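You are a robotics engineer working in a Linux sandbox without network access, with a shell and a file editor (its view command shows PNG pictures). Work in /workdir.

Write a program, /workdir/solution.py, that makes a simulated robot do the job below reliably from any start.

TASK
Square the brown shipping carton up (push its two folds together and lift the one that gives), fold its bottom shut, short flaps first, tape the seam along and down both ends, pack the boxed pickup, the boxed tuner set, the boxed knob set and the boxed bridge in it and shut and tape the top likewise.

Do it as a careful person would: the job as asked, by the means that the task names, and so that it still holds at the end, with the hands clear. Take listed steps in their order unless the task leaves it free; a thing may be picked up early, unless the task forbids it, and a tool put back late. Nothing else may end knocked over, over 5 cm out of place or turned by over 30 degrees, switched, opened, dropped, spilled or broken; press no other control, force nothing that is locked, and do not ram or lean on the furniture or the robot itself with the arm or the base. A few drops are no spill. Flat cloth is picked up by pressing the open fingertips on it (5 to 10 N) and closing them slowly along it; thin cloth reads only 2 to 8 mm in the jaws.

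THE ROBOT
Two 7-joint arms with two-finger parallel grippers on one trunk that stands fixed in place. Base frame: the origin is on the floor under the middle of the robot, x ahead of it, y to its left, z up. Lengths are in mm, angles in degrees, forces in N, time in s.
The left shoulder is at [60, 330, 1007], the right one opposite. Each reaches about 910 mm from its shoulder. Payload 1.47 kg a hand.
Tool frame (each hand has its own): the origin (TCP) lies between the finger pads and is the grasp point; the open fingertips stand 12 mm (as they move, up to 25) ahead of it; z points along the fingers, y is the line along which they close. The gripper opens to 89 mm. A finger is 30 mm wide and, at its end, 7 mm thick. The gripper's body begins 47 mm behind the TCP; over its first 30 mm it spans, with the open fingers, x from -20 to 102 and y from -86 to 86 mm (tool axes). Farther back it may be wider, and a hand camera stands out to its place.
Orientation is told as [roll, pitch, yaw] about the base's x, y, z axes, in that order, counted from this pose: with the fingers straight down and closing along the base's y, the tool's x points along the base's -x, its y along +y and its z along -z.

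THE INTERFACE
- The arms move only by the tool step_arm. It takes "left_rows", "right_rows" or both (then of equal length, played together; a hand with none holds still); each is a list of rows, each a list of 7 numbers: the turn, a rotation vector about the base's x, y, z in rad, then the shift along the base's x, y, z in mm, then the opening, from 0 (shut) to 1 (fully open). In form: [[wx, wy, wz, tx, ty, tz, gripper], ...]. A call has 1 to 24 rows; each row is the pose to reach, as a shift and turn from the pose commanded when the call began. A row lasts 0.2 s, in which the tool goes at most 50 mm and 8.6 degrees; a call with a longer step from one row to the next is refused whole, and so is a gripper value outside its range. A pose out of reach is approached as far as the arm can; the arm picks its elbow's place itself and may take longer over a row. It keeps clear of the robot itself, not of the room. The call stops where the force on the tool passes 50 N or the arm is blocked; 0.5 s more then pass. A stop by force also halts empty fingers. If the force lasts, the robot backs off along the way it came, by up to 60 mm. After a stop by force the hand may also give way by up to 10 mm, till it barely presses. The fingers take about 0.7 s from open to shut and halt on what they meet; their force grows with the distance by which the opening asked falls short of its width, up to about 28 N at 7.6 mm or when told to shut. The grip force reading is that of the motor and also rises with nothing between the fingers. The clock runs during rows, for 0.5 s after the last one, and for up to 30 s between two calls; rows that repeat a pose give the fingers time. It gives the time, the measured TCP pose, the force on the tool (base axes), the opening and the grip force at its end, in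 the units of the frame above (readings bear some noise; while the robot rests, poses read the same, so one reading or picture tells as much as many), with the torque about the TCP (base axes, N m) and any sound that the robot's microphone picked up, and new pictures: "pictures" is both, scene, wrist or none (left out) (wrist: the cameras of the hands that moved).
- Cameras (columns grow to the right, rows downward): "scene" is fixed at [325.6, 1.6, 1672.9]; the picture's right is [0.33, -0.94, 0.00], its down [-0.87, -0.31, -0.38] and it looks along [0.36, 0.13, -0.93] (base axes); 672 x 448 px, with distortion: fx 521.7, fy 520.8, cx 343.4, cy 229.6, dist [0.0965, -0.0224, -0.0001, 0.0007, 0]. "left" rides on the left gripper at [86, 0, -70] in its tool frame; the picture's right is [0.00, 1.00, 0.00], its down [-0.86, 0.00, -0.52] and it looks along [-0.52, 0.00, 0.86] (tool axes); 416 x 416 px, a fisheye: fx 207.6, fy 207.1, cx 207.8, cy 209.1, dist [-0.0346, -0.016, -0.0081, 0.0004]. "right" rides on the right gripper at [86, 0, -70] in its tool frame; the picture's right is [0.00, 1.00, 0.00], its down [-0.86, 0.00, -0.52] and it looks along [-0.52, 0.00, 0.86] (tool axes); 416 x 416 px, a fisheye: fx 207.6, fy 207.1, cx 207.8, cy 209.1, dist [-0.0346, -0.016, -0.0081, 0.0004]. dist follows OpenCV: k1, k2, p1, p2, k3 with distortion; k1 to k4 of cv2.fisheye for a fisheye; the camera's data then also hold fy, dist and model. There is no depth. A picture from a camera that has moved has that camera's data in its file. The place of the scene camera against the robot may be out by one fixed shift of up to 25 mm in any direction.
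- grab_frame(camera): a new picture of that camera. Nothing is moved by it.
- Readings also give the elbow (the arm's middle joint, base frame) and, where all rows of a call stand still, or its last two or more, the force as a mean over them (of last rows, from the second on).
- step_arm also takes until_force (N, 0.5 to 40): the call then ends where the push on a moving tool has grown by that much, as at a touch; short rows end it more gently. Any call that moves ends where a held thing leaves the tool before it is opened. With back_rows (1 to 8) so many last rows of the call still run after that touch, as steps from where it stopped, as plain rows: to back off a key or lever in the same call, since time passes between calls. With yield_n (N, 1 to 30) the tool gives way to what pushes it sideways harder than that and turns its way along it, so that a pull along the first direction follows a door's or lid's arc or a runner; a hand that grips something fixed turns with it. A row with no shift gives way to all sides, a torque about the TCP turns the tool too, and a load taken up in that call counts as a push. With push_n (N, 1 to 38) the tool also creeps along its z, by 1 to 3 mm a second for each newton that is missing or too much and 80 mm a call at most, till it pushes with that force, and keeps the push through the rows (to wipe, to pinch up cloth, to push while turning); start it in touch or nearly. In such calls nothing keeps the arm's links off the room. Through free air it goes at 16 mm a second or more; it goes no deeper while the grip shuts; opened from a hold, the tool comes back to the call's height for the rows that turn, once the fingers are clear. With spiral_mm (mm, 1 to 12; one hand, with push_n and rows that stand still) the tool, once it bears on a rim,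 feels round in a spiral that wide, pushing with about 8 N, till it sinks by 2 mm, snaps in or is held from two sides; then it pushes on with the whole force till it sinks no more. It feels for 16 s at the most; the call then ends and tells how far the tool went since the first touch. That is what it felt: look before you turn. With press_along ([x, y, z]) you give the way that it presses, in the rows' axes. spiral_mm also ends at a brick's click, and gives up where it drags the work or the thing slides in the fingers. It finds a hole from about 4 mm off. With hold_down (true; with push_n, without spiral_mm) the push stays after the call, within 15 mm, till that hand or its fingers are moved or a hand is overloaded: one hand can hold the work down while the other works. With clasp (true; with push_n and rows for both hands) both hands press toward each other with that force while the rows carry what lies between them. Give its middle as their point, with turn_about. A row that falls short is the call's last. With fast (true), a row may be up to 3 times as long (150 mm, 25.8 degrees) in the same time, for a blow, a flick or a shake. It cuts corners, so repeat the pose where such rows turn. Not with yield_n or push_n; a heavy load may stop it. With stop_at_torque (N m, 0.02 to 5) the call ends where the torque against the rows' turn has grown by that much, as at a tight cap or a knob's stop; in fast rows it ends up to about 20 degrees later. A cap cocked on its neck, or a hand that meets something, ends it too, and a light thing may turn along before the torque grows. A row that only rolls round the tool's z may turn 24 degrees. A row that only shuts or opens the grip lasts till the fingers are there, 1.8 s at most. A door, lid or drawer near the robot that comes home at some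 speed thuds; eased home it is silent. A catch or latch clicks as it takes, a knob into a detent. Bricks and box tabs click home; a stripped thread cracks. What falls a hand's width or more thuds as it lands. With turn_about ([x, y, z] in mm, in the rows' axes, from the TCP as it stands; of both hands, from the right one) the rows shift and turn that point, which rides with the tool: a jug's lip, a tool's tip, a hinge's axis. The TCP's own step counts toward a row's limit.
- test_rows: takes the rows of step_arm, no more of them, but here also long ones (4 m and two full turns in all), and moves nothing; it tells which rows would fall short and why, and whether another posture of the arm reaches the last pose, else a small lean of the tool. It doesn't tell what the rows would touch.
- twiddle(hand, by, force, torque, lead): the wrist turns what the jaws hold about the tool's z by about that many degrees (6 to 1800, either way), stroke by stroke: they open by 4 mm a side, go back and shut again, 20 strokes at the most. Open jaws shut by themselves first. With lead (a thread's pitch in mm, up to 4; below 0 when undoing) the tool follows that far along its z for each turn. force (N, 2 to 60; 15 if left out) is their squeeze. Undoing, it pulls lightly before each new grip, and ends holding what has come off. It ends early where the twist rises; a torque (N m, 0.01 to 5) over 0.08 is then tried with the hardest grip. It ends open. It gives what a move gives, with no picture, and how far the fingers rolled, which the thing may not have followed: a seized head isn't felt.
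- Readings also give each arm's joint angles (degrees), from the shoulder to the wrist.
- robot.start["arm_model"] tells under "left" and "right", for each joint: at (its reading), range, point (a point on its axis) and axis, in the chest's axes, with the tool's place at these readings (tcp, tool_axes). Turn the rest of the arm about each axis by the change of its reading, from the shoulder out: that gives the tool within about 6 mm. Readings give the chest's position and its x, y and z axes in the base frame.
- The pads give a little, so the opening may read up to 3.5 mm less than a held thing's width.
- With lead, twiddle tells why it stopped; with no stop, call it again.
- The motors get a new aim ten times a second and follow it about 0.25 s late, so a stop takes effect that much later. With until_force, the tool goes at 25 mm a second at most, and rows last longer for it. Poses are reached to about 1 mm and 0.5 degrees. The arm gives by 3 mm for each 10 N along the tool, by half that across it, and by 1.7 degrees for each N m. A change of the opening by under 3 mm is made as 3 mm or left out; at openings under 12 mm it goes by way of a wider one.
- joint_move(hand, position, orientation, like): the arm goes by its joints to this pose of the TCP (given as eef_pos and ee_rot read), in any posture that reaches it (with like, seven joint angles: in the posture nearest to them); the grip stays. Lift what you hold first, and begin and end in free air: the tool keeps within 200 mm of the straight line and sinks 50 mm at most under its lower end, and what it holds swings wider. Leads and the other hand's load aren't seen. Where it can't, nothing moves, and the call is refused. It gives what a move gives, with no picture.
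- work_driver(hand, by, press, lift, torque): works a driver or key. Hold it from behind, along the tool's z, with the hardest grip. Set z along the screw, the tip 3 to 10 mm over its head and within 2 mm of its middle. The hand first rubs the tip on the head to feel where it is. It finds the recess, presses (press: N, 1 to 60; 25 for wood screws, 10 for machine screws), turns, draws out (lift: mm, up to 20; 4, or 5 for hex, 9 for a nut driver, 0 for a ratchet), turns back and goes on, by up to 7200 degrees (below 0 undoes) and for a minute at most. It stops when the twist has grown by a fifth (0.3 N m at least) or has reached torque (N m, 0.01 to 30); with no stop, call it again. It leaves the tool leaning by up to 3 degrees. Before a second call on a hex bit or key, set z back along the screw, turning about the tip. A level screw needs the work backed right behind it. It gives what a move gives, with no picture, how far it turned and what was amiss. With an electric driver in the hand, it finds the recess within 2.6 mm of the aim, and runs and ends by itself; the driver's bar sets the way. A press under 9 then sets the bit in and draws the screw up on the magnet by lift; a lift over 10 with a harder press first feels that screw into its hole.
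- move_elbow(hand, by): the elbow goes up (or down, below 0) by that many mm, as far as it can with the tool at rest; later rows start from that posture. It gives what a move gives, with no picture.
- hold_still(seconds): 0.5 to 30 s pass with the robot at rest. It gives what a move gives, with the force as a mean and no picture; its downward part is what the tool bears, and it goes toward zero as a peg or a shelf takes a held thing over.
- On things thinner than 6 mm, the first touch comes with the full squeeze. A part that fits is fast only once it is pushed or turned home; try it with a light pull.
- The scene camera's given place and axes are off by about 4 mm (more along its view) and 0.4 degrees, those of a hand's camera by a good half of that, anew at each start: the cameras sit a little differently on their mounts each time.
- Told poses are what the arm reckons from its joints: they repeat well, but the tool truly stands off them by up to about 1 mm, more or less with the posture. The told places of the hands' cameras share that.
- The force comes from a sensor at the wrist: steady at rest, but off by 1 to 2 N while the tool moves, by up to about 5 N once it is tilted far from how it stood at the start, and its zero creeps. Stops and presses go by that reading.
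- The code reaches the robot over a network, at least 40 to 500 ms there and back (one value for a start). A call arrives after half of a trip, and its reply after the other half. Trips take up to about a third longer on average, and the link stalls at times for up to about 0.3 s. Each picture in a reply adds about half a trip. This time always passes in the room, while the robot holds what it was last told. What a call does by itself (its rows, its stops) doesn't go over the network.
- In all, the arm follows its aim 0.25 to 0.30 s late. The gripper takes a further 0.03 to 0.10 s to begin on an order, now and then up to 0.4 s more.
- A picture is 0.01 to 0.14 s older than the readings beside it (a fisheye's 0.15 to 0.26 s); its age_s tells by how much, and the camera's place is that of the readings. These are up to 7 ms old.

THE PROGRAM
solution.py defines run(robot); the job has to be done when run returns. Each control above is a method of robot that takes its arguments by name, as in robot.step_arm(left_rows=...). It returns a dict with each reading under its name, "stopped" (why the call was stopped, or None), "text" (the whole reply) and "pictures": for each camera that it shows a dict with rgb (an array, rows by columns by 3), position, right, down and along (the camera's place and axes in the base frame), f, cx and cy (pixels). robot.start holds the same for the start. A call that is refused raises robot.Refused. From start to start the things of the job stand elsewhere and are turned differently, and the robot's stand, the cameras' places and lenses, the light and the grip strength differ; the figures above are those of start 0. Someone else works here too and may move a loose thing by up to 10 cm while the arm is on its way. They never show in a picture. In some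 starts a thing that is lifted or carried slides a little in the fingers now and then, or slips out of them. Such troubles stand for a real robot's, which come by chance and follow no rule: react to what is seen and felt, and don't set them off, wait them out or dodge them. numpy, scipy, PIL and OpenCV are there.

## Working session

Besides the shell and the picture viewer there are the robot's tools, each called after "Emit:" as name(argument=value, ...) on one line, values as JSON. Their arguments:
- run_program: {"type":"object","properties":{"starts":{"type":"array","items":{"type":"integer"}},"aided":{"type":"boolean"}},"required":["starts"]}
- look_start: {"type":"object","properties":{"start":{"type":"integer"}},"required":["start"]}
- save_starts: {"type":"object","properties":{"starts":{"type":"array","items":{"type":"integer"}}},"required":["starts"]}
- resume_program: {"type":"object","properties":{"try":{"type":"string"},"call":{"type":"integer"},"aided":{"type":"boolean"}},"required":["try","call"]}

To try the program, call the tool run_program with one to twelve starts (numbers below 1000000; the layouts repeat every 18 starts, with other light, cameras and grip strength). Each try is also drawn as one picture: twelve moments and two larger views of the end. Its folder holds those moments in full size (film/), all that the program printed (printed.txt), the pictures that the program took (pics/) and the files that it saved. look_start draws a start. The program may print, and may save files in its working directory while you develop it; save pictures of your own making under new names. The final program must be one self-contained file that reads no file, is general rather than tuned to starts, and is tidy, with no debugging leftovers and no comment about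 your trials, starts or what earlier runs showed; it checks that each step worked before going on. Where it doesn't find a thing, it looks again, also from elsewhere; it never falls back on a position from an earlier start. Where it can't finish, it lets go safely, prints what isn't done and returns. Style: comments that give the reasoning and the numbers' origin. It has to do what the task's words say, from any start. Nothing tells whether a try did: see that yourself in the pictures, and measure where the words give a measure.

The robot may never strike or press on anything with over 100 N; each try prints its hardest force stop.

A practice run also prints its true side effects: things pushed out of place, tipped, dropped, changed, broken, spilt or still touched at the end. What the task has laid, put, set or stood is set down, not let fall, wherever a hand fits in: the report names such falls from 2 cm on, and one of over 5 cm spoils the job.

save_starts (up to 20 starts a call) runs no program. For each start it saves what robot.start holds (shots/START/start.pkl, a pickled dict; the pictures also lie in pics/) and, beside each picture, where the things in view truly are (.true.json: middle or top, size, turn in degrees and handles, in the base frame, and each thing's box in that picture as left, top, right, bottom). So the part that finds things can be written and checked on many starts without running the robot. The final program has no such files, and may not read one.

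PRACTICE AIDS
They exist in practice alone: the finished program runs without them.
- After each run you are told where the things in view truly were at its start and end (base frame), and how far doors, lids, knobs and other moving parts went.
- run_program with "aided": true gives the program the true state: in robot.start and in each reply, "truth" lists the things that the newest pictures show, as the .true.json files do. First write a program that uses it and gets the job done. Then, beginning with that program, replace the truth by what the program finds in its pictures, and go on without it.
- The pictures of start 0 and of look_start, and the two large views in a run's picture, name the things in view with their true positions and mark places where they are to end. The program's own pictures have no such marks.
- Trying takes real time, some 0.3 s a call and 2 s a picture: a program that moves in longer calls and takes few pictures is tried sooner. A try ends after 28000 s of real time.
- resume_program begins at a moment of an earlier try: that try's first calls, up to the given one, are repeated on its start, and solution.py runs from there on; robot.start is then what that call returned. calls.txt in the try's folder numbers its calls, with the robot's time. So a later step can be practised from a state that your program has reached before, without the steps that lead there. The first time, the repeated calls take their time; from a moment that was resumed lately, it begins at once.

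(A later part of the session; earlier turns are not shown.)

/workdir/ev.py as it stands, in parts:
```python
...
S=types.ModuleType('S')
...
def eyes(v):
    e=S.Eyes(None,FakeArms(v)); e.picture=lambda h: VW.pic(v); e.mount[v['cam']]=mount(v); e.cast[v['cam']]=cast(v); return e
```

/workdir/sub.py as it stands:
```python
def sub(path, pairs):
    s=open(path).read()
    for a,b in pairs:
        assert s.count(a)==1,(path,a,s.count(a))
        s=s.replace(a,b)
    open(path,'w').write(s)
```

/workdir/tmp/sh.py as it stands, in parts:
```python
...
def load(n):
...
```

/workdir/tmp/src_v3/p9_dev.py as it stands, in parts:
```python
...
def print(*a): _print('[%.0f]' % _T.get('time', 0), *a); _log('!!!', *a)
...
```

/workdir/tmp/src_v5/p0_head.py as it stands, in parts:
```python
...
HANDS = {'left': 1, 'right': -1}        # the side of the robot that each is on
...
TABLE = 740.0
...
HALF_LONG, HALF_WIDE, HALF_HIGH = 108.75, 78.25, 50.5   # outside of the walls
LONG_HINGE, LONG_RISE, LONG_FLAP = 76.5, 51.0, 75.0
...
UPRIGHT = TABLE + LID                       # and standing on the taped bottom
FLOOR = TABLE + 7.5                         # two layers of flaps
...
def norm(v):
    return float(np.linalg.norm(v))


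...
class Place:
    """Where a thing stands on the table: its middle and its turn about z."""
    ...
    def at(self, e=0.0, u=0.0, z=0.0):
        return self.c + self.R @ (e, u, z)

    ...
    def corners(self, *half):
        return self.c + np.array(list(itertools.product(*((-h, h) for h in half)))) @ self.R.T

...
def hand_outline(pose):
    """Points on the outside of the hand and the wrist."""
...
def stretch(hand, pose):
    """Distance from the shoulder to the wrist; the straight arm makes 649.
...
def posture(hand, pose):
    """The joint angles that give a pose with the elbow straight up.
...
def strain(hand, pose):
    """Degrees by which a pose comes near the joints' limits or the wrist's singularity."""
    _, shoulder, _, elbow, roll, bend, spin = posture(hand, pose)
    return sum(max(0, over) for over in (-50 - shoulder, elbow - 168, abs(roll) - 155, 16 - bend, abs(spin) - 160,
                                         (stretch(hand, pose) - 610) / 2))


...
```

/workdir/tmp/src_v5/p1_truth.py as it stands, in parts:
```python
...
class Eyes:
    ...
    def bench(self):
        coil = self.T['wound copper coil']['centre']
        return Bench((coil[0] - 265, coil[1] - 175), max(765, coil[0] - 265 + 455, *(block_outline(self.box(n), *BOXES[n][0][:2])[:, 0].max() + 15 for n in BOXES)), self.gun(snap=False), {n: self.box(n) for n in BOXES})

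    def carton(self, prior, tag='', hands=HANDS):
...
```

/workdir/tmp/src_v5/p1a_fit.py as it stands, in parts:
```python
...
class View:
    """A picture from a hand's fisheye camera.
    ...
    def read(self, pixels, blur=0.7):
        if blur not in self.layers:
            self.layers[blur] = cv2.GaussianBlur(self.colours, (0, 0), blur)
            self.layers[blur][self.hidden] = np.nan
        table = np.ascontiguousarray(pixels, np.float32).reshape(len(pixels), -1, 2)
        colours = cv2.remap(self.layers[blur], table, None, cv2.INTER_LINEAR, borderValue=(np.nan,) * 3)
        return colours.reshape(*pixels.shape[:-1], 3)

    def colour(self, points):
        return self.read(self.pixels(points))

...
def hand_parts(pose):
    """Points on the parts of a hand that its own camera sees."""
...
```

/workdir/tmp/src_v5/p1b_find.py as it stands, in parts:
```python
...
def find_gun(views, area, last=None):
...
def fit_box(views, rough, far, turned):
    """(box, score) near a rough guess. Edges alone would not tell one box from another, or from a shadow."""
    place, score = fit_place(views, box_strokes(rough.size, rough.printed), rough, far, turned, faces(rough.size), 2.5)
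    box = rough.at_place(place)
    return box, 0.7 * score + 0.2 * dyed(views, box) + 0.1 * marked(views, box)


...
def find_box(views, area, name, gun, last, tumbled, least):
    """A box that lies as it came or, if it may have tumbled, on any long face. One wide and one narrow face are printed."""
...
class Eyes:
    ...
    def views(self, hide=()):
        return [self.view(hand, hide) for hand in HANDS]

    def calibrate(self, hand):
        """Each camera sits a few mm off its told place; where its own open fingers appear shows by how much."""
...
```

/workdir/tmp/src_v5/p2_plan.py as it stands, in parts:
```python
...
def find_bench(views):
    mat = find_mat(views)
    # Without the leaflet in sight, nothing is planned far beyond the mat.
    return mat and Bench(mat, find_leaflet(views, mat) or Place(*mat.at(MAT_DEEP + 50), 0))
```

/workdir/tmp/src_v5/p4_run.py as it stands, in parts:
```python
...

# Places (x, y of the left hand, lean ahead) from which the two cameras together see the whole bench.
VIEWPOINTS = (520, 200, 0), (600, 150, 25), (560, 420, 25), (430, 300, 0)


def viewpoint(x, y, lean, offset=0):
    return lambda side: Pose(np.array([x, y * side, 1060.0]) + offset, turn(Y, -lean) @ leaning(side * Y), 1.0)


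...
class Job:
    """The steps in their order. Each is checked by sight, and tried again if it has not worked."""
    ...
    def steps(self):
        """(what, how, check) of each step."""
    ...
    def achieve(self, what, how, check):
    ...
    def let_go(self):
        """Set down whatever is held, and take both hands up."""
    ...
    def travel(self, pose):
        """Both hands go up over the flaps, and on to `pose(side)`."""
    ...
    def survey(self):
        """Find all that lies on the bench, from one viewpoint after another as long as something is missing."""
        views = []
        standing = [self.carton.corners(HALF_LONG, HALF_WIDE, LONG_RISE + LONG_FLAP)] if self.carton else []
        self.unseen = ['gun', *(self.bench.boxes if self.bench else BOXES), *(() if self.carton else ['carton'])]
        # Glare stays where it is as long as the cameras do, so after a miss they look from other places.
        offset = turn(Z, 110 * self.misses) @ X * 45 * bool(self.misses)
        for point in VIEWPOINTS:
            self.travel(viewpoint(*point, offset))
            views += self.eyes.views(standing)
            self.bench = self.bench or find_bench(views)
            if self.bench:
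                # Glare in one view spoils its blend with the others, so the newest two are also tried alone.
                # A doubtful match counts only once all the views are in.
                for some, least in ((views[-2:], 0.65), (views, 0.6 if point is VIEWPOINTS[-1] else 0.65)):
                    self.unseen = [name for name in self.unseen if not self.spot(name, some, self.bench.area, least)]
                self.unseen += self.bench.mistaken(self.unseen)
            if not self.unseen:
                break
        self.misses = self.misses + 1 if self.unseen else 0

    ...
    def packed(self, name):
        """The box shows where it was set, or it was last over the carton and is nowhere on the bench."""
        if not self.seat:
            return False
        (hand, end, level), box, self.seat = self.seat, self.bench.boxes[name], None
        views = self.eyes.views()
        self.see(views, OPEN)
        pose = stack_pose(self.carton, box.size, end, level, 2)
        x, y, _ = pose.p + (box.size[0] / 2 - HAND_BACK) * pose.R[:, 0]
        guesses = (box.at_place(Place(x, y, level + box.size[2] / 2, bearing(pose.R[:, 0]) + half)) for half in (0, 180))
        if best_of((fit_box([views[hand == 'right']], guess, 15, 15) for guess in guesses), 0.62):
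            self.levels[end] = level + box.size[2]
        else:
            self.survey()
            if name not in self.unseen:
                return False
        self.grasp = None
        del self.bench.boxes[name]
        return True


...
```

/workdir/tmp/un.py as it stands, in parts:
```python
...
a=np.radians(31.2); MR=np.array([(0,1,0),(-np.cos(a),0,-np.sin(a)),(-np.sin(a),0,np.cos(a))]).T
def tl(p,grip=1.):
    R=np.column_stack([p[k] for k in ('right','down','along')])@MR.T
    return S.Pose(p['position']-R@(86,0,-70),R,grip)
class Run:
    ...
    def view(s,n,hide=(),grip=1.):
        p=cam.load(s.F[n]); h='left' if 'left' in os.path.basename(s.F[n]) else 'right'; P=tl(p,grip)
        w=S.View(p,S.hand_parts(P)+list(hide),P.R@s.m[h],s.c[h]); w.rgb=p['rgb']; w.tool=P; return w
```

View /workdir/tmp/a.png

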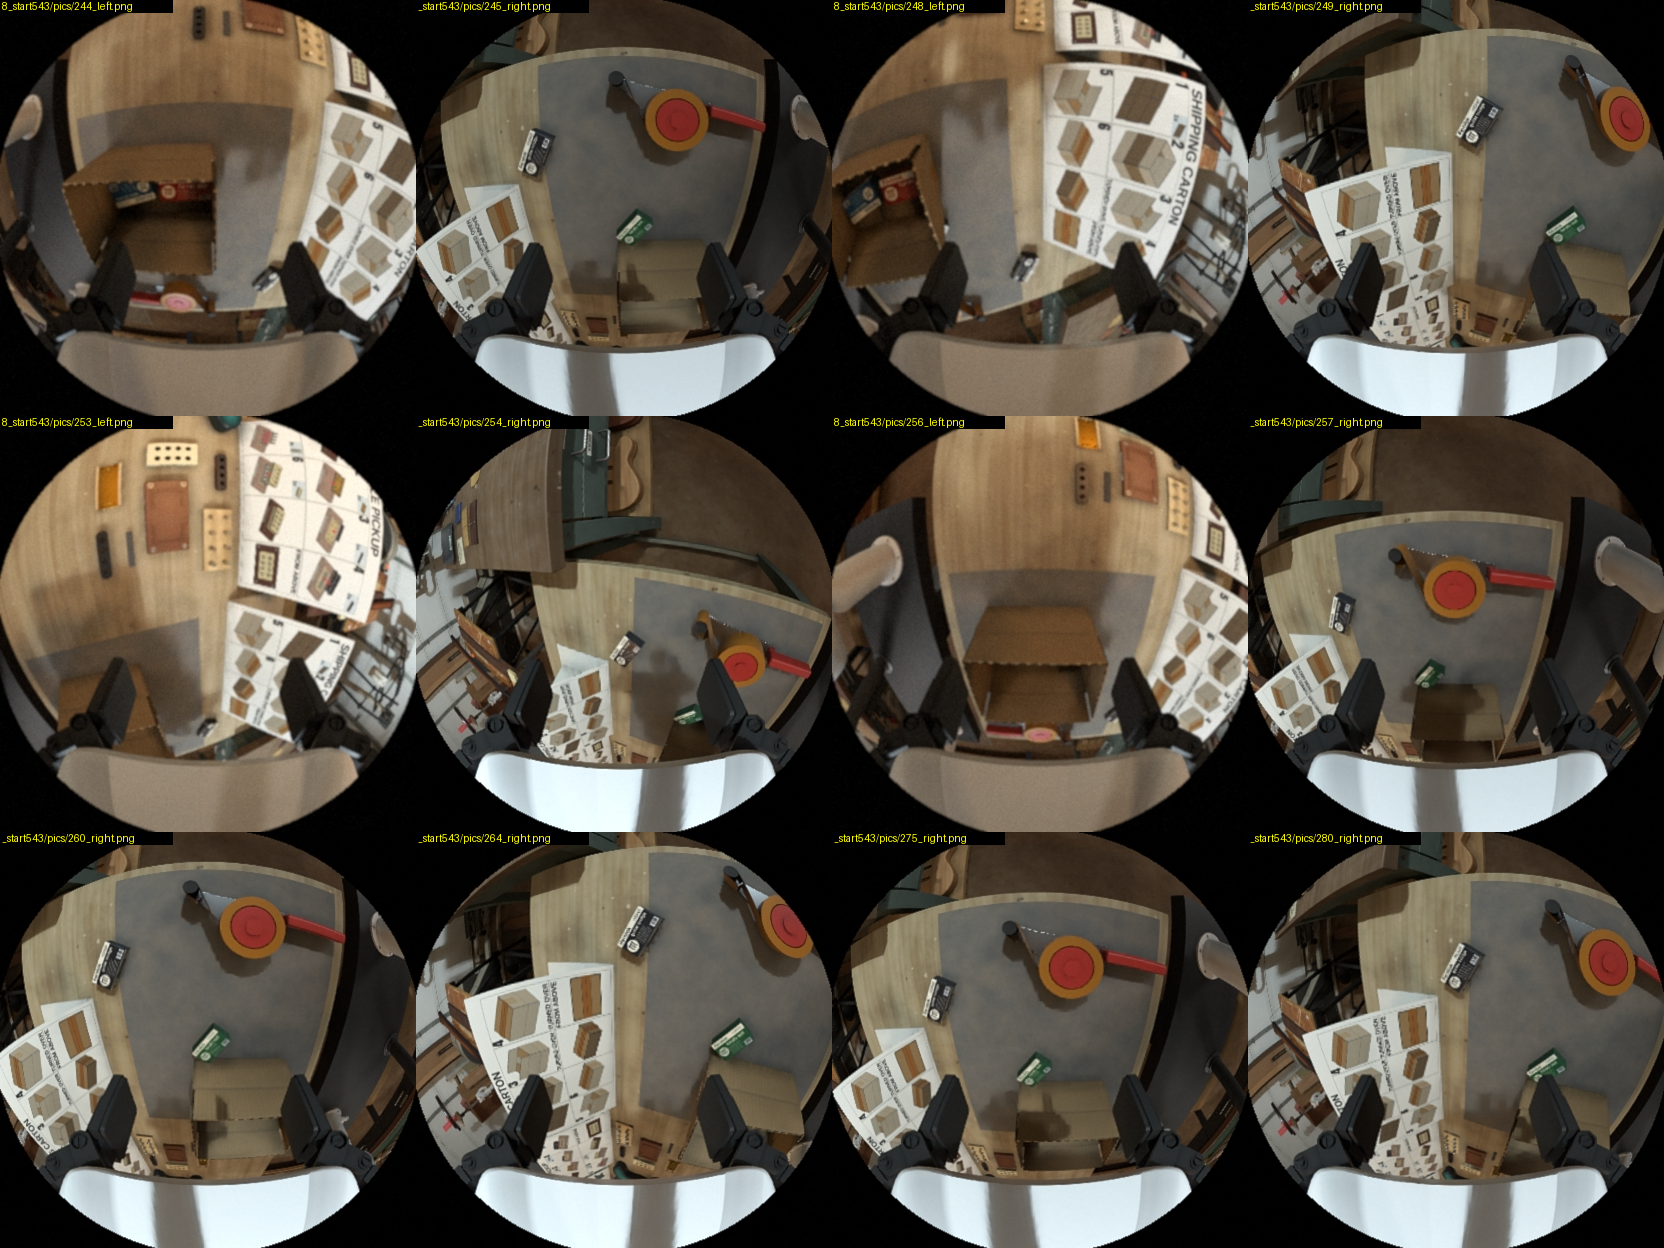

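```bash
cd /workdir && cat > tmp/t140.py <<'E'
import sys; sys.path.insert(0,'/workdir/tmp')
from un import *
import cv2
r=Run('088_start543')
c=S.Place(426,116,S.UPRIGHT,-3)
first=[k for k,f in r.F.items() if np.linalg.norm(np.abs(tl(cam.load(f)).p)-(520,200,1060))<4][2:4]
b=S.find_bench([r.view(k) for k in first])
old=c.corners(S.HALF_LONG,S.HALF_WIDE,126); new=np.maximum(old,(-1e9,-1e9,S.TABLE))
ims=[]
for nm,h in (('old',old),('new',new)):
    for ids in ((244,245),(248,249),(256,257),(259,260),(274,275)):
        V=[r.view(n,[h]) for n in ids]; gun=S.find_gun(V,b.area)
        f=S.find_box(V,b.area,'knob set',gun,None,True,0.0)
        print(nm,ids,f,f.size,round(S.fit_box(V,f,2,2)[1],2))
        im=V[1].rgb.copy(); im[V[1].hidden]//=3; ims.append(im)
from PIL import Image
Image.fromarray(np.vstack([np.hstack(ims[:4]),np.hstack(ims[5:9])])).save('tmp/a.png')
E
./py tmp/t140.py; cat tmp/ev.py | head -30
```

```text
old (244, 245) (696, -185) turned -119 [75. 45. 30.] 0.46
old (248, 249) (698, -186) turned -116 [75. 45. 30.] 0.44
old (256, 257) (693, -192) turned -118 [75. 45. 30.] 0.47
old (259, 260) (695, -187) turned -120 [75. 45. 30.] 0.45
old (274, 275) (695, -188) turned -118 [75. 45. 30.] 0.45
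new (244, 245) (499, -12) turned 53 [75. 45. 30.] 0.68
new (248, 249) (502, -14) turned 51 [75. 30. 45.] 0.67
new (256, 257) (493, -18) turned 61 [75. 45. 30.] 0.68
new (259, 260) (499, -10) turned 55 [75. 45. 30.] 0.68
new (274, 275) (497, -13) turned 55 [75. 45. 30.] 0.68cat: tmp/ev.py: No such file or directory
```

View /workdir/tmp/a.png

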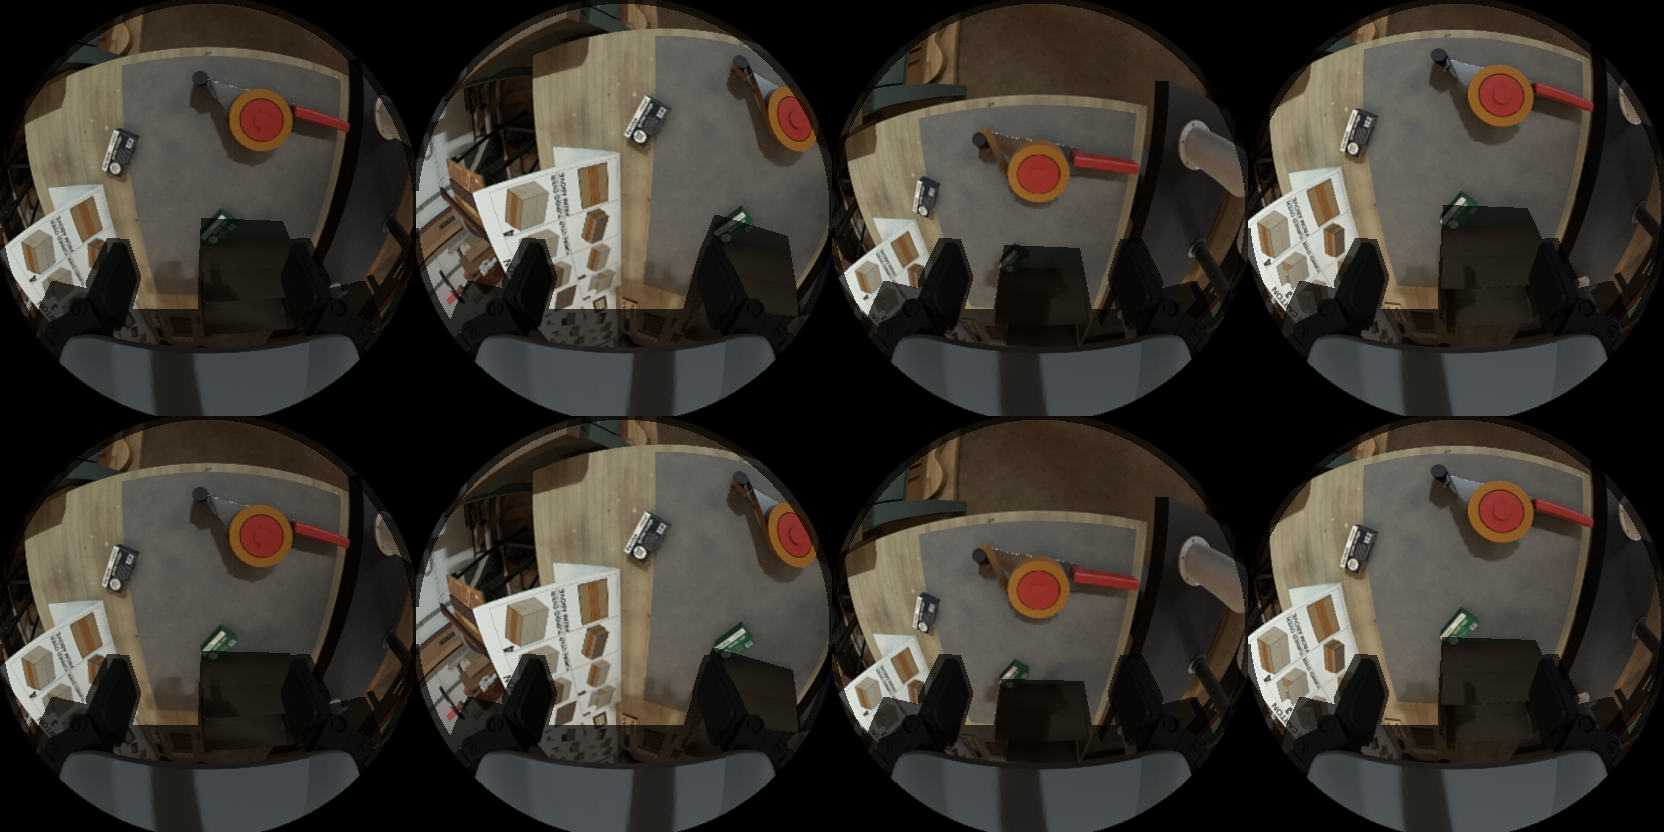

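```bash
cd /workdir && cat src/p9_res.py src/p9_drop.py; cat src/p9_dev.py; cat ev.py | head -40; cat mka.sh; sed -n 195,210p runs/088_start543/calls.txt; cat runs/088_start543/pics/245_right.json
```

```text
def run(robot):
    job = Job(robot); arms = job.arms
    print(arms.now['right_joint angles'], arms.pose('right').p)
    arms.holding['right'] = 'gun'; arms.shut_to['right'] = arms.width('right')
    arms.sent['right'] = arms.aim['right'] = arms.sent['right']._replace(grip=0.0)
    gun = job.gun; gun.home = Place(625, -411, 769, 5); gun.seat = Pose(2 * Z, np.eye(3))
    way = gun.rolling_up(gun.home)[::-1]
    for pose in way:
        print('want', pose.p.round(), np.round(posture('right', pose)), round(stretch('right', pose)))
    try: gun.move(way[1:], mm=20, degrees=5)
    except Trouble as t: print(t)
    print(arms.now['text'])
    print([j['range'] for j in robot.start['arm_model']['right']['joints']] if 'arm_model' in robot.start else '')


# ---- dev only: boxes well to the side of the carton are laid on a narrow side
_fetch = Job.fetch; _dropped = set()
def _tumble(self, name):
    box = self.bench.boxes[name]
    hand = _fetch(self, name); arms = self.arms
    if name not in _dropped and abs(box.c[1] - self.carton.c[1]) > 175:
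        _dropped.add(name)
        p = arms.aim[hand]; out = unit(from_shoulder(hand, box.c) * (1, 1, 0)); side = np.cross(Z, out)
        side *= np.sign(side @ p.R[:, 0])
        R = axes(cos(12) * out - sin(12) * Z, side); c = box.c * (1, 1, 0) - 30 * out - 15 * side
        try:
            arms.joint_move(hand, Pose(c + 1000 * Z, R))
            arms.move(mm=20, **{hand: Pose(c + 815 * Z, R)})
        except Trouble as t: print('dev', t)
        arms.holding[hand] = None
        arms.move(**{hand: [shifted(arms.aim[hand], 0, 1.0)] * 3 + [shifted(arms.aim[hand], -60 * out + 10 * Z, 1.0), shifted(arms.aim[hand], -60 * out + 200 * Z, 1.0)]})
        arms.joint_move(hand, viewpoint(520, 250, 0)(HANDS[hand]))
        raise Dropped('dev drop of the ' + name, box.c)
    return hand
def _pack(self, name, pack=Job.pack):
    try: pack(self, name)
    except Dropped: raise
Job.fetch = _tumble


# ---- dev only: logs against the truth
import json, sys, time as _time
CN = 'brown shipping carton'
_T = {}
def _log(*a): open('dev.txt', 'a').write(' '.join(map(str, a)) + '\n')
def _who():
    f = sys._getframe(2); names = []
    while f:
        if isinstance(f.f_locals.get('self'), Job) and f.f_code.co_name not in ('attempt', 'achieve', '<genexpr>', '<listcomp>', '<setcomp>'): names.append(f.f_code.co_name)
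        f = f.f_back
    return '.'.join(names[::-1])
def _picture(self, hand):
    o = self.robot.grab_frame(camera=hand); self.arms.now = {**self.arms.now, **o}; c = o['pictures'][hand]
    tr = o.get('truth') or []
    if isinstance(tr, dict): tr = tr.get('things', [])
    for t in tr: _T[t['name']] = t
    open('views.jsonl', 'a').write(json.dumps(dict(tag=_who(), cam=hand, position=list(map(float, c['position'])), truth=tr,
        now={k: v for k, v in self.arms.now.items() if k.startswith(('left_', 'right_', 'time'))})) + '\n')
    _T['time'] = self.arms.now['time']
    return c
Eyes.picture = _picture
def _err(a, b, period=360):
    d = (a.c - b.c) @ b.R; return '%+.1f %+.1f %+.1f' % (d[0], d[1], wrap(a.yaw - b.yaw, period))
def _angles():
    return ' '.join(f"{n[22:].replace(' flap','').replace('bottom','B').replace('top','T').replace(' wall','W').replace(' ','')}={t['now']:.0f}"
                    for n, t in sorted(_T.items()) if n.startswith(CN) and 'now' in t and abs(t['now']) >= 1.5 and 'back wall' not in n and 'right wall' not in n)
def _true(kind, r, a):
    T = _T
    if kind == 'find_flat':
        t = T[CN + ' back wall']; v = -unit(t['axis']); c = np.array(t['centre']) + 75 * np.cross(Z, v); t = Place(c[0], c[1], 740, bearing(v))
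    if kind == 'find_gun':
        t = T['red tape gun']; t = Place(*(np.array(t['centre']) + turn(Z, t['yaw']) @ (-42, -17, 0))[:2], 769, t['yaw'])
    if kind == 'find_box':
        t = T['boxed ' + a[2]]; t = Place(*t['centre'], t['yaw'])
    if kind == 'find_carton':
        q = T[CN]; yaw = wrap(q['yaw'], 180); P = Place(0, 0, 0, yaw); ins = np.array(T[CN + ' inside']['top']); rc = np.array(q['centre'])
        c = rc + 76.5 * np.sign((ins - rc) @ P.u) * P.u; t = Place(c[0], c[1], rc[2], yaw)
        return (f"err {_err(r[0], t)}" if r else f'true {t}') + f" z{rc[2]:.0f} tilt{q['tilt']} {_angles()}"
    return f'err {_err(r, t)}' if r else f'true {t}'
_best = best_of; _scores = []
def best_of(fits, least):
    fits = list(fits); _scores[:] = sorted((round(float(s), 2) for _, s in fits), reverse=True)[:3]
    if sys._getframe(1).f_code.co_name == 'packed':
        b = max(fits, key=lambda f: f[1])[0]; t = _T.get('boxed ' + b.name)
        _log('   packed', b.name, _scores, t and (_err(b, Place(*t['centre'], t['yaw']), 180), t['centre'][2], t['tilt']))
    return _best(fits, least)
def _wrap(kind):
    f = globals()[kind]
    def g(*a, **k):
        t0 = _time.process_time(); r = f(*a, **k)
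        try: tr = _true(kind, r, a)
        except Exception as e: tr = ''
        shown = (r[0], list(r[1].values())[::2]) if kind == 'find_carton' and r else r
        _log(f"{_T.get('time', 0):.0f} {_who()} {kind[5:] if kind[:4] == 'find' else kind}", a[2] if kind == 'find_box' else a[3] if kind == 'flap_angle' else '', shown, _scores if kind[:4] == 'find' else '', tr, 't%.1f' % (_time.process_time() - t0))
        return r
    globals()[kind] = g
for _k in ('find_flat', 'find_gun', 'find_box', 'find_carton', 'flap_angle', 'tape_shows'): _wrap(_k)
_seat = Eyes.gun_seat
def _gun_seat(self, last):
    s = _seat(self, last); tr = ''
    if 'red tape gun' in _T:
        t = _T['red tape gun']; p, R = self.arms.pose('right')[:2]
        C = R.T @ (np.array(t['centre']) - p); H = R.T @ (np.array(t['handles'][0]) - p)
        d = math.degrees(math.atan2((C - H)[2], (C - H)[0])); Rg = turn(Y, -d); pg = C - Rg @ (42, C[1], 0)
        tr = f'true {pg.round(1)} {d:.1f} y{C[1]:.1f} roller err ' + (str((s.p + s.R @ ROLLER - pg - Rg @ ROLLER).round(1)) if s else '')
    _log(f"{_T['time']:.0f}   seat", s and s.p.round(1), _scores[:1], tr)
    return s
Eyes.gun_seat = _gun_seat
_send = Arms._send
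def _logged(self, rows, until):
    try:
        return _send(self, rows, until)
    finally:
        f = sys._getframe(1)
        while f.f_code.co_name in ('move', 'both', 'grip', 'through', '_restore', '<lambda>', 'press'): f = f.f_back
        o = self.now; j = lambda v, n=0: ' '.join(f'{x:.{n}f}' for x in v)
        s = f"{o['time']:.1f} {f.f_code.co_name}:{f.f_lineno}"
        for h in rows[0]: s += f" |{h[0]} {j(o[h + '_eef_pos'])} F {j(o[h + '_ft_force'], 1)} w{o[h + '_grip_width']:.0f}/{o[h + '_grip_force']:.0f} q {j(o[h + '_joint angles'])}"
        open('moves.txt', 'a').write(s + ' ' + str(o.get('heard') or '') + ' ' + (o['stopped'] or '')[:75] + '\n')
Arms._send = _logged
_print = print
def print(*a): _print('[%.0f]' % _T.get('time', 0), *a); _log('!!!', *a)
_achieve = Job.achieve
def _ach(self, what, how, check):
    _log('==', what, self.arms.now['time'])
    _achieve(self, what, how, check)
Job.achieve = _ach
"""dev harness for the eyes"""
import sys, glob, re, time, types, pickle, os, numpy as np, cv2
from scipy.spatial.transform import Rotation as Rot
import views as VW
from PIL import Image
from montage import montage
S=types.ModuleType('S')
exec(compile(''.join(open(f).read() for f in ['src/p0_head.py','src/p1a_fit.py']+[f for f in ['src/p1b_find.py','src/p2_plan.py','src/p3_steps.py'] if os.path.exists(f)]),'S','exec'),S.__dict__)
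CN='brown shipping carton'; D=np.diag([-1.,1,-1])
RUNS=sorted(os.path.dirname(f) for f in glob.glob('/workdir/runs/*/views.jsonl'))
_c={}
def views(run):
    if run not in _c: _c[run]=VW.views(run)
    return _c[run]
def pose(v,h):
    n=v['now']; return S.Pose(np.array(n[h+'_eef_pos']),Rot.from_euler('xyz',n[h+'_ee_rot'],degrees=True).as_matrix()@D,n[h+'_grip_width']/89)
MOUNT={}; CAST={}
def tool(v):
    """tool pose from the told camera"""
    p=VW.pic(v); a=np.radians(31.2); MR=np.array([(0,1,0),(-np.cos(a),0,-np.sin(a)),(-np.sin(a),0,np.cos(a))]).T
    R=np.column_stack([p[k] for k in ('right','down','along')])@MR.T
    return S.Pose(p['position']-R@(86,0,-70),R,v['now'][v['cam']+'_grip_width']/89)
def mount(v):
    k=v['run'],v['cam']
    if k not in MOUNT:
        v0=[x for x in views('/workdir/runs/'+v['run']) if x['cam']==v['cam'] and x['tag'] in ('flat','_ach.wake','wake')][0]; P=tool(v0)
        f,sc=S.fit([S.View(VW.pic(v0))],S.hand_strokes(),P,(9,9,9,0,0,0),step=1.5); MOUNT[k]=(P.p-f.p)@P.R
    return MOUNT[k]
def cast(v):
    k=v['run'],v['cam']
    if k not in CAST:
        v0=[x for x in views('/workdir/runs/'+v['run']) if x['cam']==v['cam'] and x['tag'] in ('flat','_ach.wake','wake')][0]
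        CAST[k]=S.mat_colour(view(v0,raw=True)) if hasattr(S,'mat_colour') else 0.
    return CAST[k]
def view(v,raw=False,hide=()):
    p=VW.pic(v); h=v['cam']; o='left' if h=='right' else 'right'; P=tool(v)
    w=S.View(p,S.hand_parts(P)+[S.hand_outline(pose(v,o))]+list(hide),P.R@mount(v),0. if raw else cast(v)); w.rgb=p['rgb']; return w
def groups(run,pat):
    """consecutive wrist views with the same tag and time -> (tag, [v], truth)"""
    G=[]; T={}
#!/bin/bash
cd /workdir; ./mk.sh src/p0_head.py src/p1a_fit.py src/p1b_find.py src/p2_plan.py src/p3_steps.py src/p4_run.py "$@"
195 373.4 s step_arm
196 375.5 s step_arm
197 375.7 s grab_frame
198 377.3 s step_arm
199 377.5 s grab_frame
200 378.9 s step_arm
201 380.9 s step_arm
202 382.6 s step_arm
203 386.1 s step_arm
204 390.2 s step_arm
205 395.1 s step_arm
206 397.1 s joint_move
207 397.3 s grab_frame
208 397.6 s grab_frame
209 404.2 s step_arm
210 406.2 s joint_move
{"position": [520.1, -285.3, 1130.1], "right": [-1.0, -0.001, 0.0004], "down": [-0.0007, 0.8558, 0.5173], "along": [-0.0009, 0.5173, -0.8558], "f": 207.6, "cx": 207.8, "cy": 209.1, "fy": 207.1, "dist": [-0.0346, -0.016, -0.0081, 0.0004], "model": "fisheye", "age_s": 0.154}
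```

```bash
cd /workdir && ./py tmp/audit.py 088
```

```text
/workdir/runs/088_start536 [34] [87] 89
/workdir/runs/088_start537 [34] [90] 92
/workdir/runs/088_start538 [48] [114] 116
/workdir/runs/088_start539 [34] [106] 108
/workdir/runs/088_start540 [34] [103] 105
/workdir/runs/088_start541 [36] [92] 94
/workdir/runs/088_start542 [34] [84] 86
/workdir/runs/088_start543 [30] [102] 104
/workdir/runs/088_start544 [34] [87] 89
```

View /workdir/tmp/a.png

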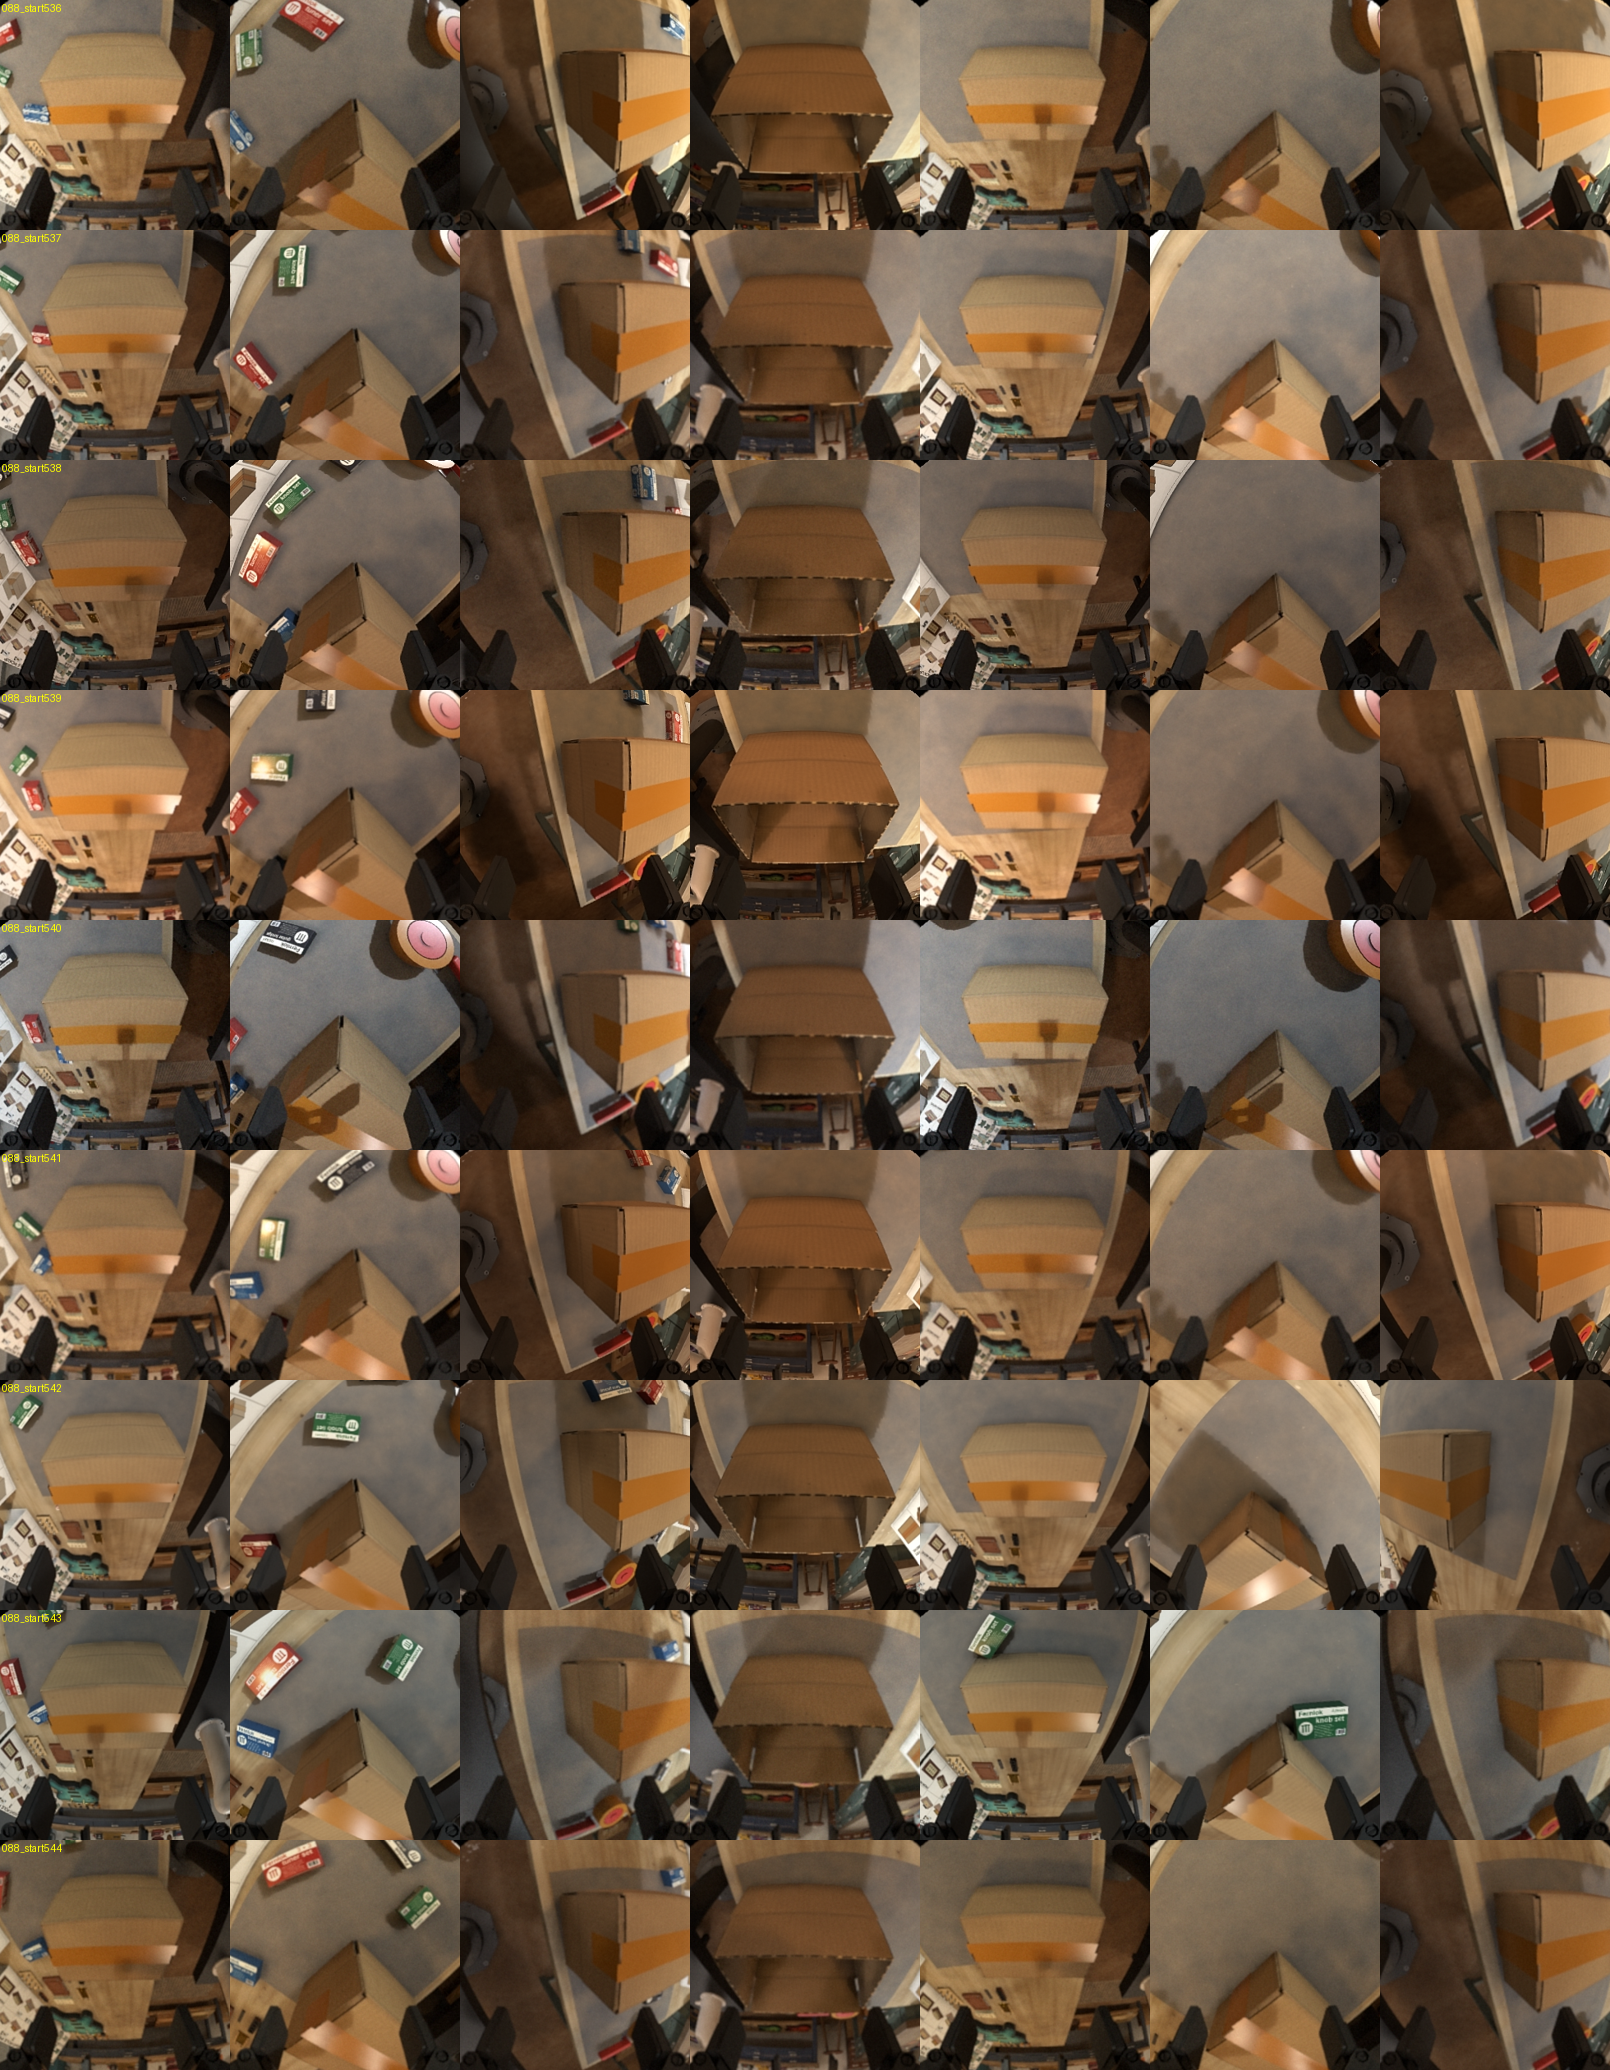

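```bash
cd /workdir && cat > tmp/t141.py <<'E'
import sys; sys.path.insert(0,'/workdir/tmp')
from un import *
exec(open('src/p4_run.py').read(),S.__dict__)
p0=cam.load('runs/088_start543/pics/245_right.png')
def fake(P,other,hide):
    R=P.R@MR; p=dict(p0,position=P.p+P.R@(86,0,-70),right=R[:,0],down=R[:,1],along=R[:,2])
    return S.View(p,S.hand_parts(P)+[S.hand_outline(other)]+hide)
def cover(c,pts):
    h=[np.maximum(c.corners(S.HALF_LONG,S.HALF_WIDE,126),(-1e9,-1e9,S.TABLE))]
    V=[]
    for pt in pts:
        f=S.viewpoint(*pt); V+=[fake(f(1),f(-1),h),fake(f(-1),f(1),h)]
    out=[]
    # boxes lying along each wall, 3 mm off
    for nm,(e,u,yaw) in dict(far=(135,0,90),near=(-135,0,90),left=(0,105,0),right=(0,-105,0)).items():
        b=S.Place(*c.at(e,u)[:2],755,c.yaw+yaw)
        P=np.array([[b.at(i*37,j*22,15) for i in np.linspace(-1,1,7)] for j in np.linspace(-1,1,5)])
        out.append('%s %.2f'%(nm,max(np.isfinite(v.colour(P)[...,0]).mean() for v in V)))
    return out
for c in ((426,116),(480,40),(500,-20),(400,0),(560,50),(450,-100),(520,180)):
    c=S.Place(*c,S.UPRIGHT,-6)
    print(c,cover(c,S.VIEWPOINTS),'|',cover(c,list(S.VIEWPOINTS)+[(270,200,-10),(720,200,35)]))
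for pt in ((270,200,-10),(280,180,0),(720,200,35),(700,250,20),(680,170,10)):
    for h,s in S.HANDS.items():
        P=S.viewpoint(*pt)(s); print(pt,h,round(S.stretch(h,P)),round(S.strain(h,P)),np.round(S.posture(h,P)))
for pt in S.VIEWPOINTS:
    P=S.viewpoint(*pt)(1); print(pt,round(S.stretch('left',P)),round(S.strain('left',P)),np.round(S.posture('left',P)))
E
./py tmp/t141.py
```

```text
(426, 116) turned -6 ['far 0.80', 'near 0.23', 'left 0.80', 'right 0.40'] | ['far 0.80', 'near 0.80', 'left 0.80', 'right 0.40']
(480, 40) turned -6 ['far 0.80', 'near 0.71', 'left 0.80', 'right 0.60'] | ['far 0.80', 'near 0.80', 'left 0.80', 'right 0.60']
(500, -20) turned -6 ['far 0.63', 'near 0.80', 'left 0.60', 'right 0.77'] | ['far 0.63', 'near 0.80', 'left 0.60', 'right 0.77']
(400, 0) turned -6 ['far 0.80', 'near 0.26', 'left 0.60', 'right 0.60'] | ['far 0.80', 'near 0.80', 'left 0.60', 'right 0.60']
(560, 50) turned -6 ['far 0.49', 'near 0.80', 'left 0.80', 'right 0.60'] | ['far 0.49', 'near 0.80', 'left 0.80', 'right 0.60']
(450, -100) turned -6 ['far 0.80', 'near 0.60', 'left 0.40', 'right 0.86'] | ['far 0.80', 'near 0.80', 'left 0.40', 'right 0.86']
(520, 180) turned -6 ['far 0.63', 'near 0.80', 'left 1.00', 'right 0.20'] | ['far 0.80', 'near 0.80', 'left 1.00', 'right 0.20']
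(270, 200, -10) left 372 0 [ 27. -38.   0. 133.   5.  94. 117.]
(270, 200, -10) right 372 0 [ 27. -38.   0. 133.   5.  94. 117.]
(280, 180, 0) left 355 0 [ 34. -42.   0. 137.  -0.  85. 124.]
(280, 180, 0) right 355 0 [ 34. -42.   0. 137.   0.  85. 124.]
(720, 200, 35) left 517 0 [ 13.  15.   0.  97. -13.  34. 111.]
(720, 200, 35) right 517 0 [ 13.  15.   0.  97. -13.  34. 111.]
(700, 250, 20) left 554 0 [ 8. 18.  0. 86. -3. 57. 99.]
(700, 250, 20) right 554 0 [ 8. 18.  0. 86. -3. 57. 99.]
(680, 170, 10) left 596 0 [ 15.  26.   0.  70.  -3.  75. 106.]
(680, 170, 10) right 596 0 [ 15.  26.   0.  70.  -3.  75. 106.]
(520, 200, 0) 502 0 [ 16.  -0.   0. 102.  -0.  78. 106.]
(600, 150, 25) 471 0 [ 21.   0.   0. 110. -12.  47. 118.]
(560, 420, 25) 416 0 [-12. -12.   0. 123.   7.  45.  74.]
(430, 300, 0) 421 0 [  5. -21.   0. 122.  -0.  79.  95.]
```

```bash
cd /workdir && grep -n "corners(" src/p[0-4]*.py && cat > tmp/e543.py <<'E'
from sub import sub
sub('src/p4_run.py',[
("""# Places (x, y of the left hand, lean ahead) from which the two cameras together see the whole bench.
VIEWPOINTS = (520, 200, 0), (600, 150, 25), (560, 420, 25), (430, 300, 0)
""","""# Places (x, y of the left hand, lean ahead) from which the two cameras together see the whole bench,
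# and the foot of each wall of a standing carton.
VIEWPOINTS = (520, 200, 0), (600, 150, 25), (560, 420, 25), (430, 300, 0), (320, 200, 0)
"""),
("""        views = []
        standing = [self.carton.corners(HALF_LONG, HALF_WIDE, LONG_RISE + LONG_FLAP)] if self.carton else []
""","""        views, standing = [], []
        if self.carton:     # it is masked, since packed boxes don't count, but only down to the table
            standing = [np.maximum(self.carton.corners(HALF_LONG, HALF_WIDE, LONG_RISE + LONG_FLAP), TABLE * Z - 1e4 * (X + Y))]
"""),
("""            if name not in self.unseen:
                return False
        self.grasp = None
""","""            if name not in self.unseen:
                return False
            print('The %s is not to be made out in the carton, but it was last over it and is nowhere else.' % name)
        self.grasp = None
"""),
])
sub('src/p4_run.py',[("TABLE * Z - 1e4 * (X + Y))]","(-np.inf, -np.inf, TABLE))]")])
E
./py tmp/e543.py && sed -i 's/list(S.VIEWPOINTS)+\[(270,200,-10),(720,200,35)\]/S.VIEWPOINTS[:4]/' tmp/t141.py && ./py tmp/t141.py | grep -v right\ [0-9][0-9][0-9]
cat > src/p9_res.py <<'E'


def run(robot):
    job = Job(robot); arms = job.arms
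    job.carton = job.site = Place(426, 116, UPRIGHT, -3)
    job.let_go()
    job.travel(viewpoint(*VIEWPOINTS[0]))
    for hand in HANDS: job.eyes.calibrate(hand)
    job.bench = find_bench(job.eyes.views()); print(job.bench.area)
    for n in ('pickup', 'tuner set'): del job.bench.boxes[n]
    job.levels = {-1: FLOOR + 36, 1: FLOOR + 34}; job.grasp = arms.aim['right']
    job.survey(); job.gun.home = job.bench.gun; print(job.unseen, job.bench.boxes)
    to_do = job.steps()[8:]
    try:
        while to_do:
            job.achieve(*to_do[0])
            del to_do[0]
    except Trouble as trouble:
        print('Stopped: %s. Not done: %s.' % (trouble, '; '.join(step[0] for step in to_do)))
    job.let_go()
E
./mka.sh src/p9_dev.py src/p9_res.py
```

```text
src/p0_head.py:137:    def corners(self, *half):
src/p4_run.py:139:        standing = [self.carton.corners(HALF_LONG, HALF_WIDE, LONG_RISE + LONG_FLAP)] if self.carton else []
(426, 116) turned -6 ['far 0.80', 'near 0.80', 'left 0.80', 'right 0.40'] | ['far 0.80', 'near 0.23', 'left 0.80', 'right 0.40']
(480, 40) turned -6 ['far 0.80', 'near 0.80', 'left 0.80', 'right 0.60'] | ['far 0.80', 'near 0.71', 'left 0.80', 'right 0.60']
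(500, -20) turned -6 ['far 0.63', 'near 0.80', 'left 0.60', 'right 0.77'] | ['far 0.63', 'near 0.80', 'left 0.60', 'right 0.77']
(400, 0) turned -6 ['far 0.80', 'near 0.80', 'left 0.60', 'right 0.60'] | ['far 0.80', 'near 0.26', 'left 0.60', 'right 0.60']
(560, 50) turned -6 ['far 0.49', 'near 0.80', 'left 0.80', 'right 0.60'] | ['far 0.49', 'near 0.80', 'left 0.80', 'right 0.60']
(450, -100) turned -6 ['far 0.80', 'near 0.80', 'left 0.40', 'right 0.86'] | ['far 0.80', 'near 0.60', 'left 0.40', 'right 0.86']
(520, 180) turned -6 ['far 0.63', 'near 0.80', 'left 1.00', 'right 0.20'] | ['far 0.63', 'near 0.80', 'left 1.00', 'right 0.20']
(270, 200, -10) left 372 0 [ 27. -38.   0. 133.   5.  94. 117.]
(280, 180, 0) left 355 0 [ 34. -42.   0. 137.  -0.  85. 124.]
(720, 200, 35) left 517 0 [ 13.  15.   0.  97. -13.  34. 111.]
(700, 250, 20) left 554 0 [ 8. 18.  0. 86. -3. 57. 99.]
(680, 170, 10) left 596 0 [ 15.  26.   0.  70.  -3.  75. 106.]
(520, 200, 0) 502 0 [ 16.  -0.   0. 102.  -0.  78. 106.]
(600, 150, 25) 471 0 [ 21.   0.   0. 110. -12.  47. 118.]
(560, 420, 25) 416 0 [-12. -12.   0. 123.   7.  45.  74.]
(430, 300, 0) 421 0 [  5. -21.   0. 122.  -0.  79.  95.]
(320, 200, 0) 369 0 [ 27. -37.   0. 134.  -0.  83. 117.]
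built
```

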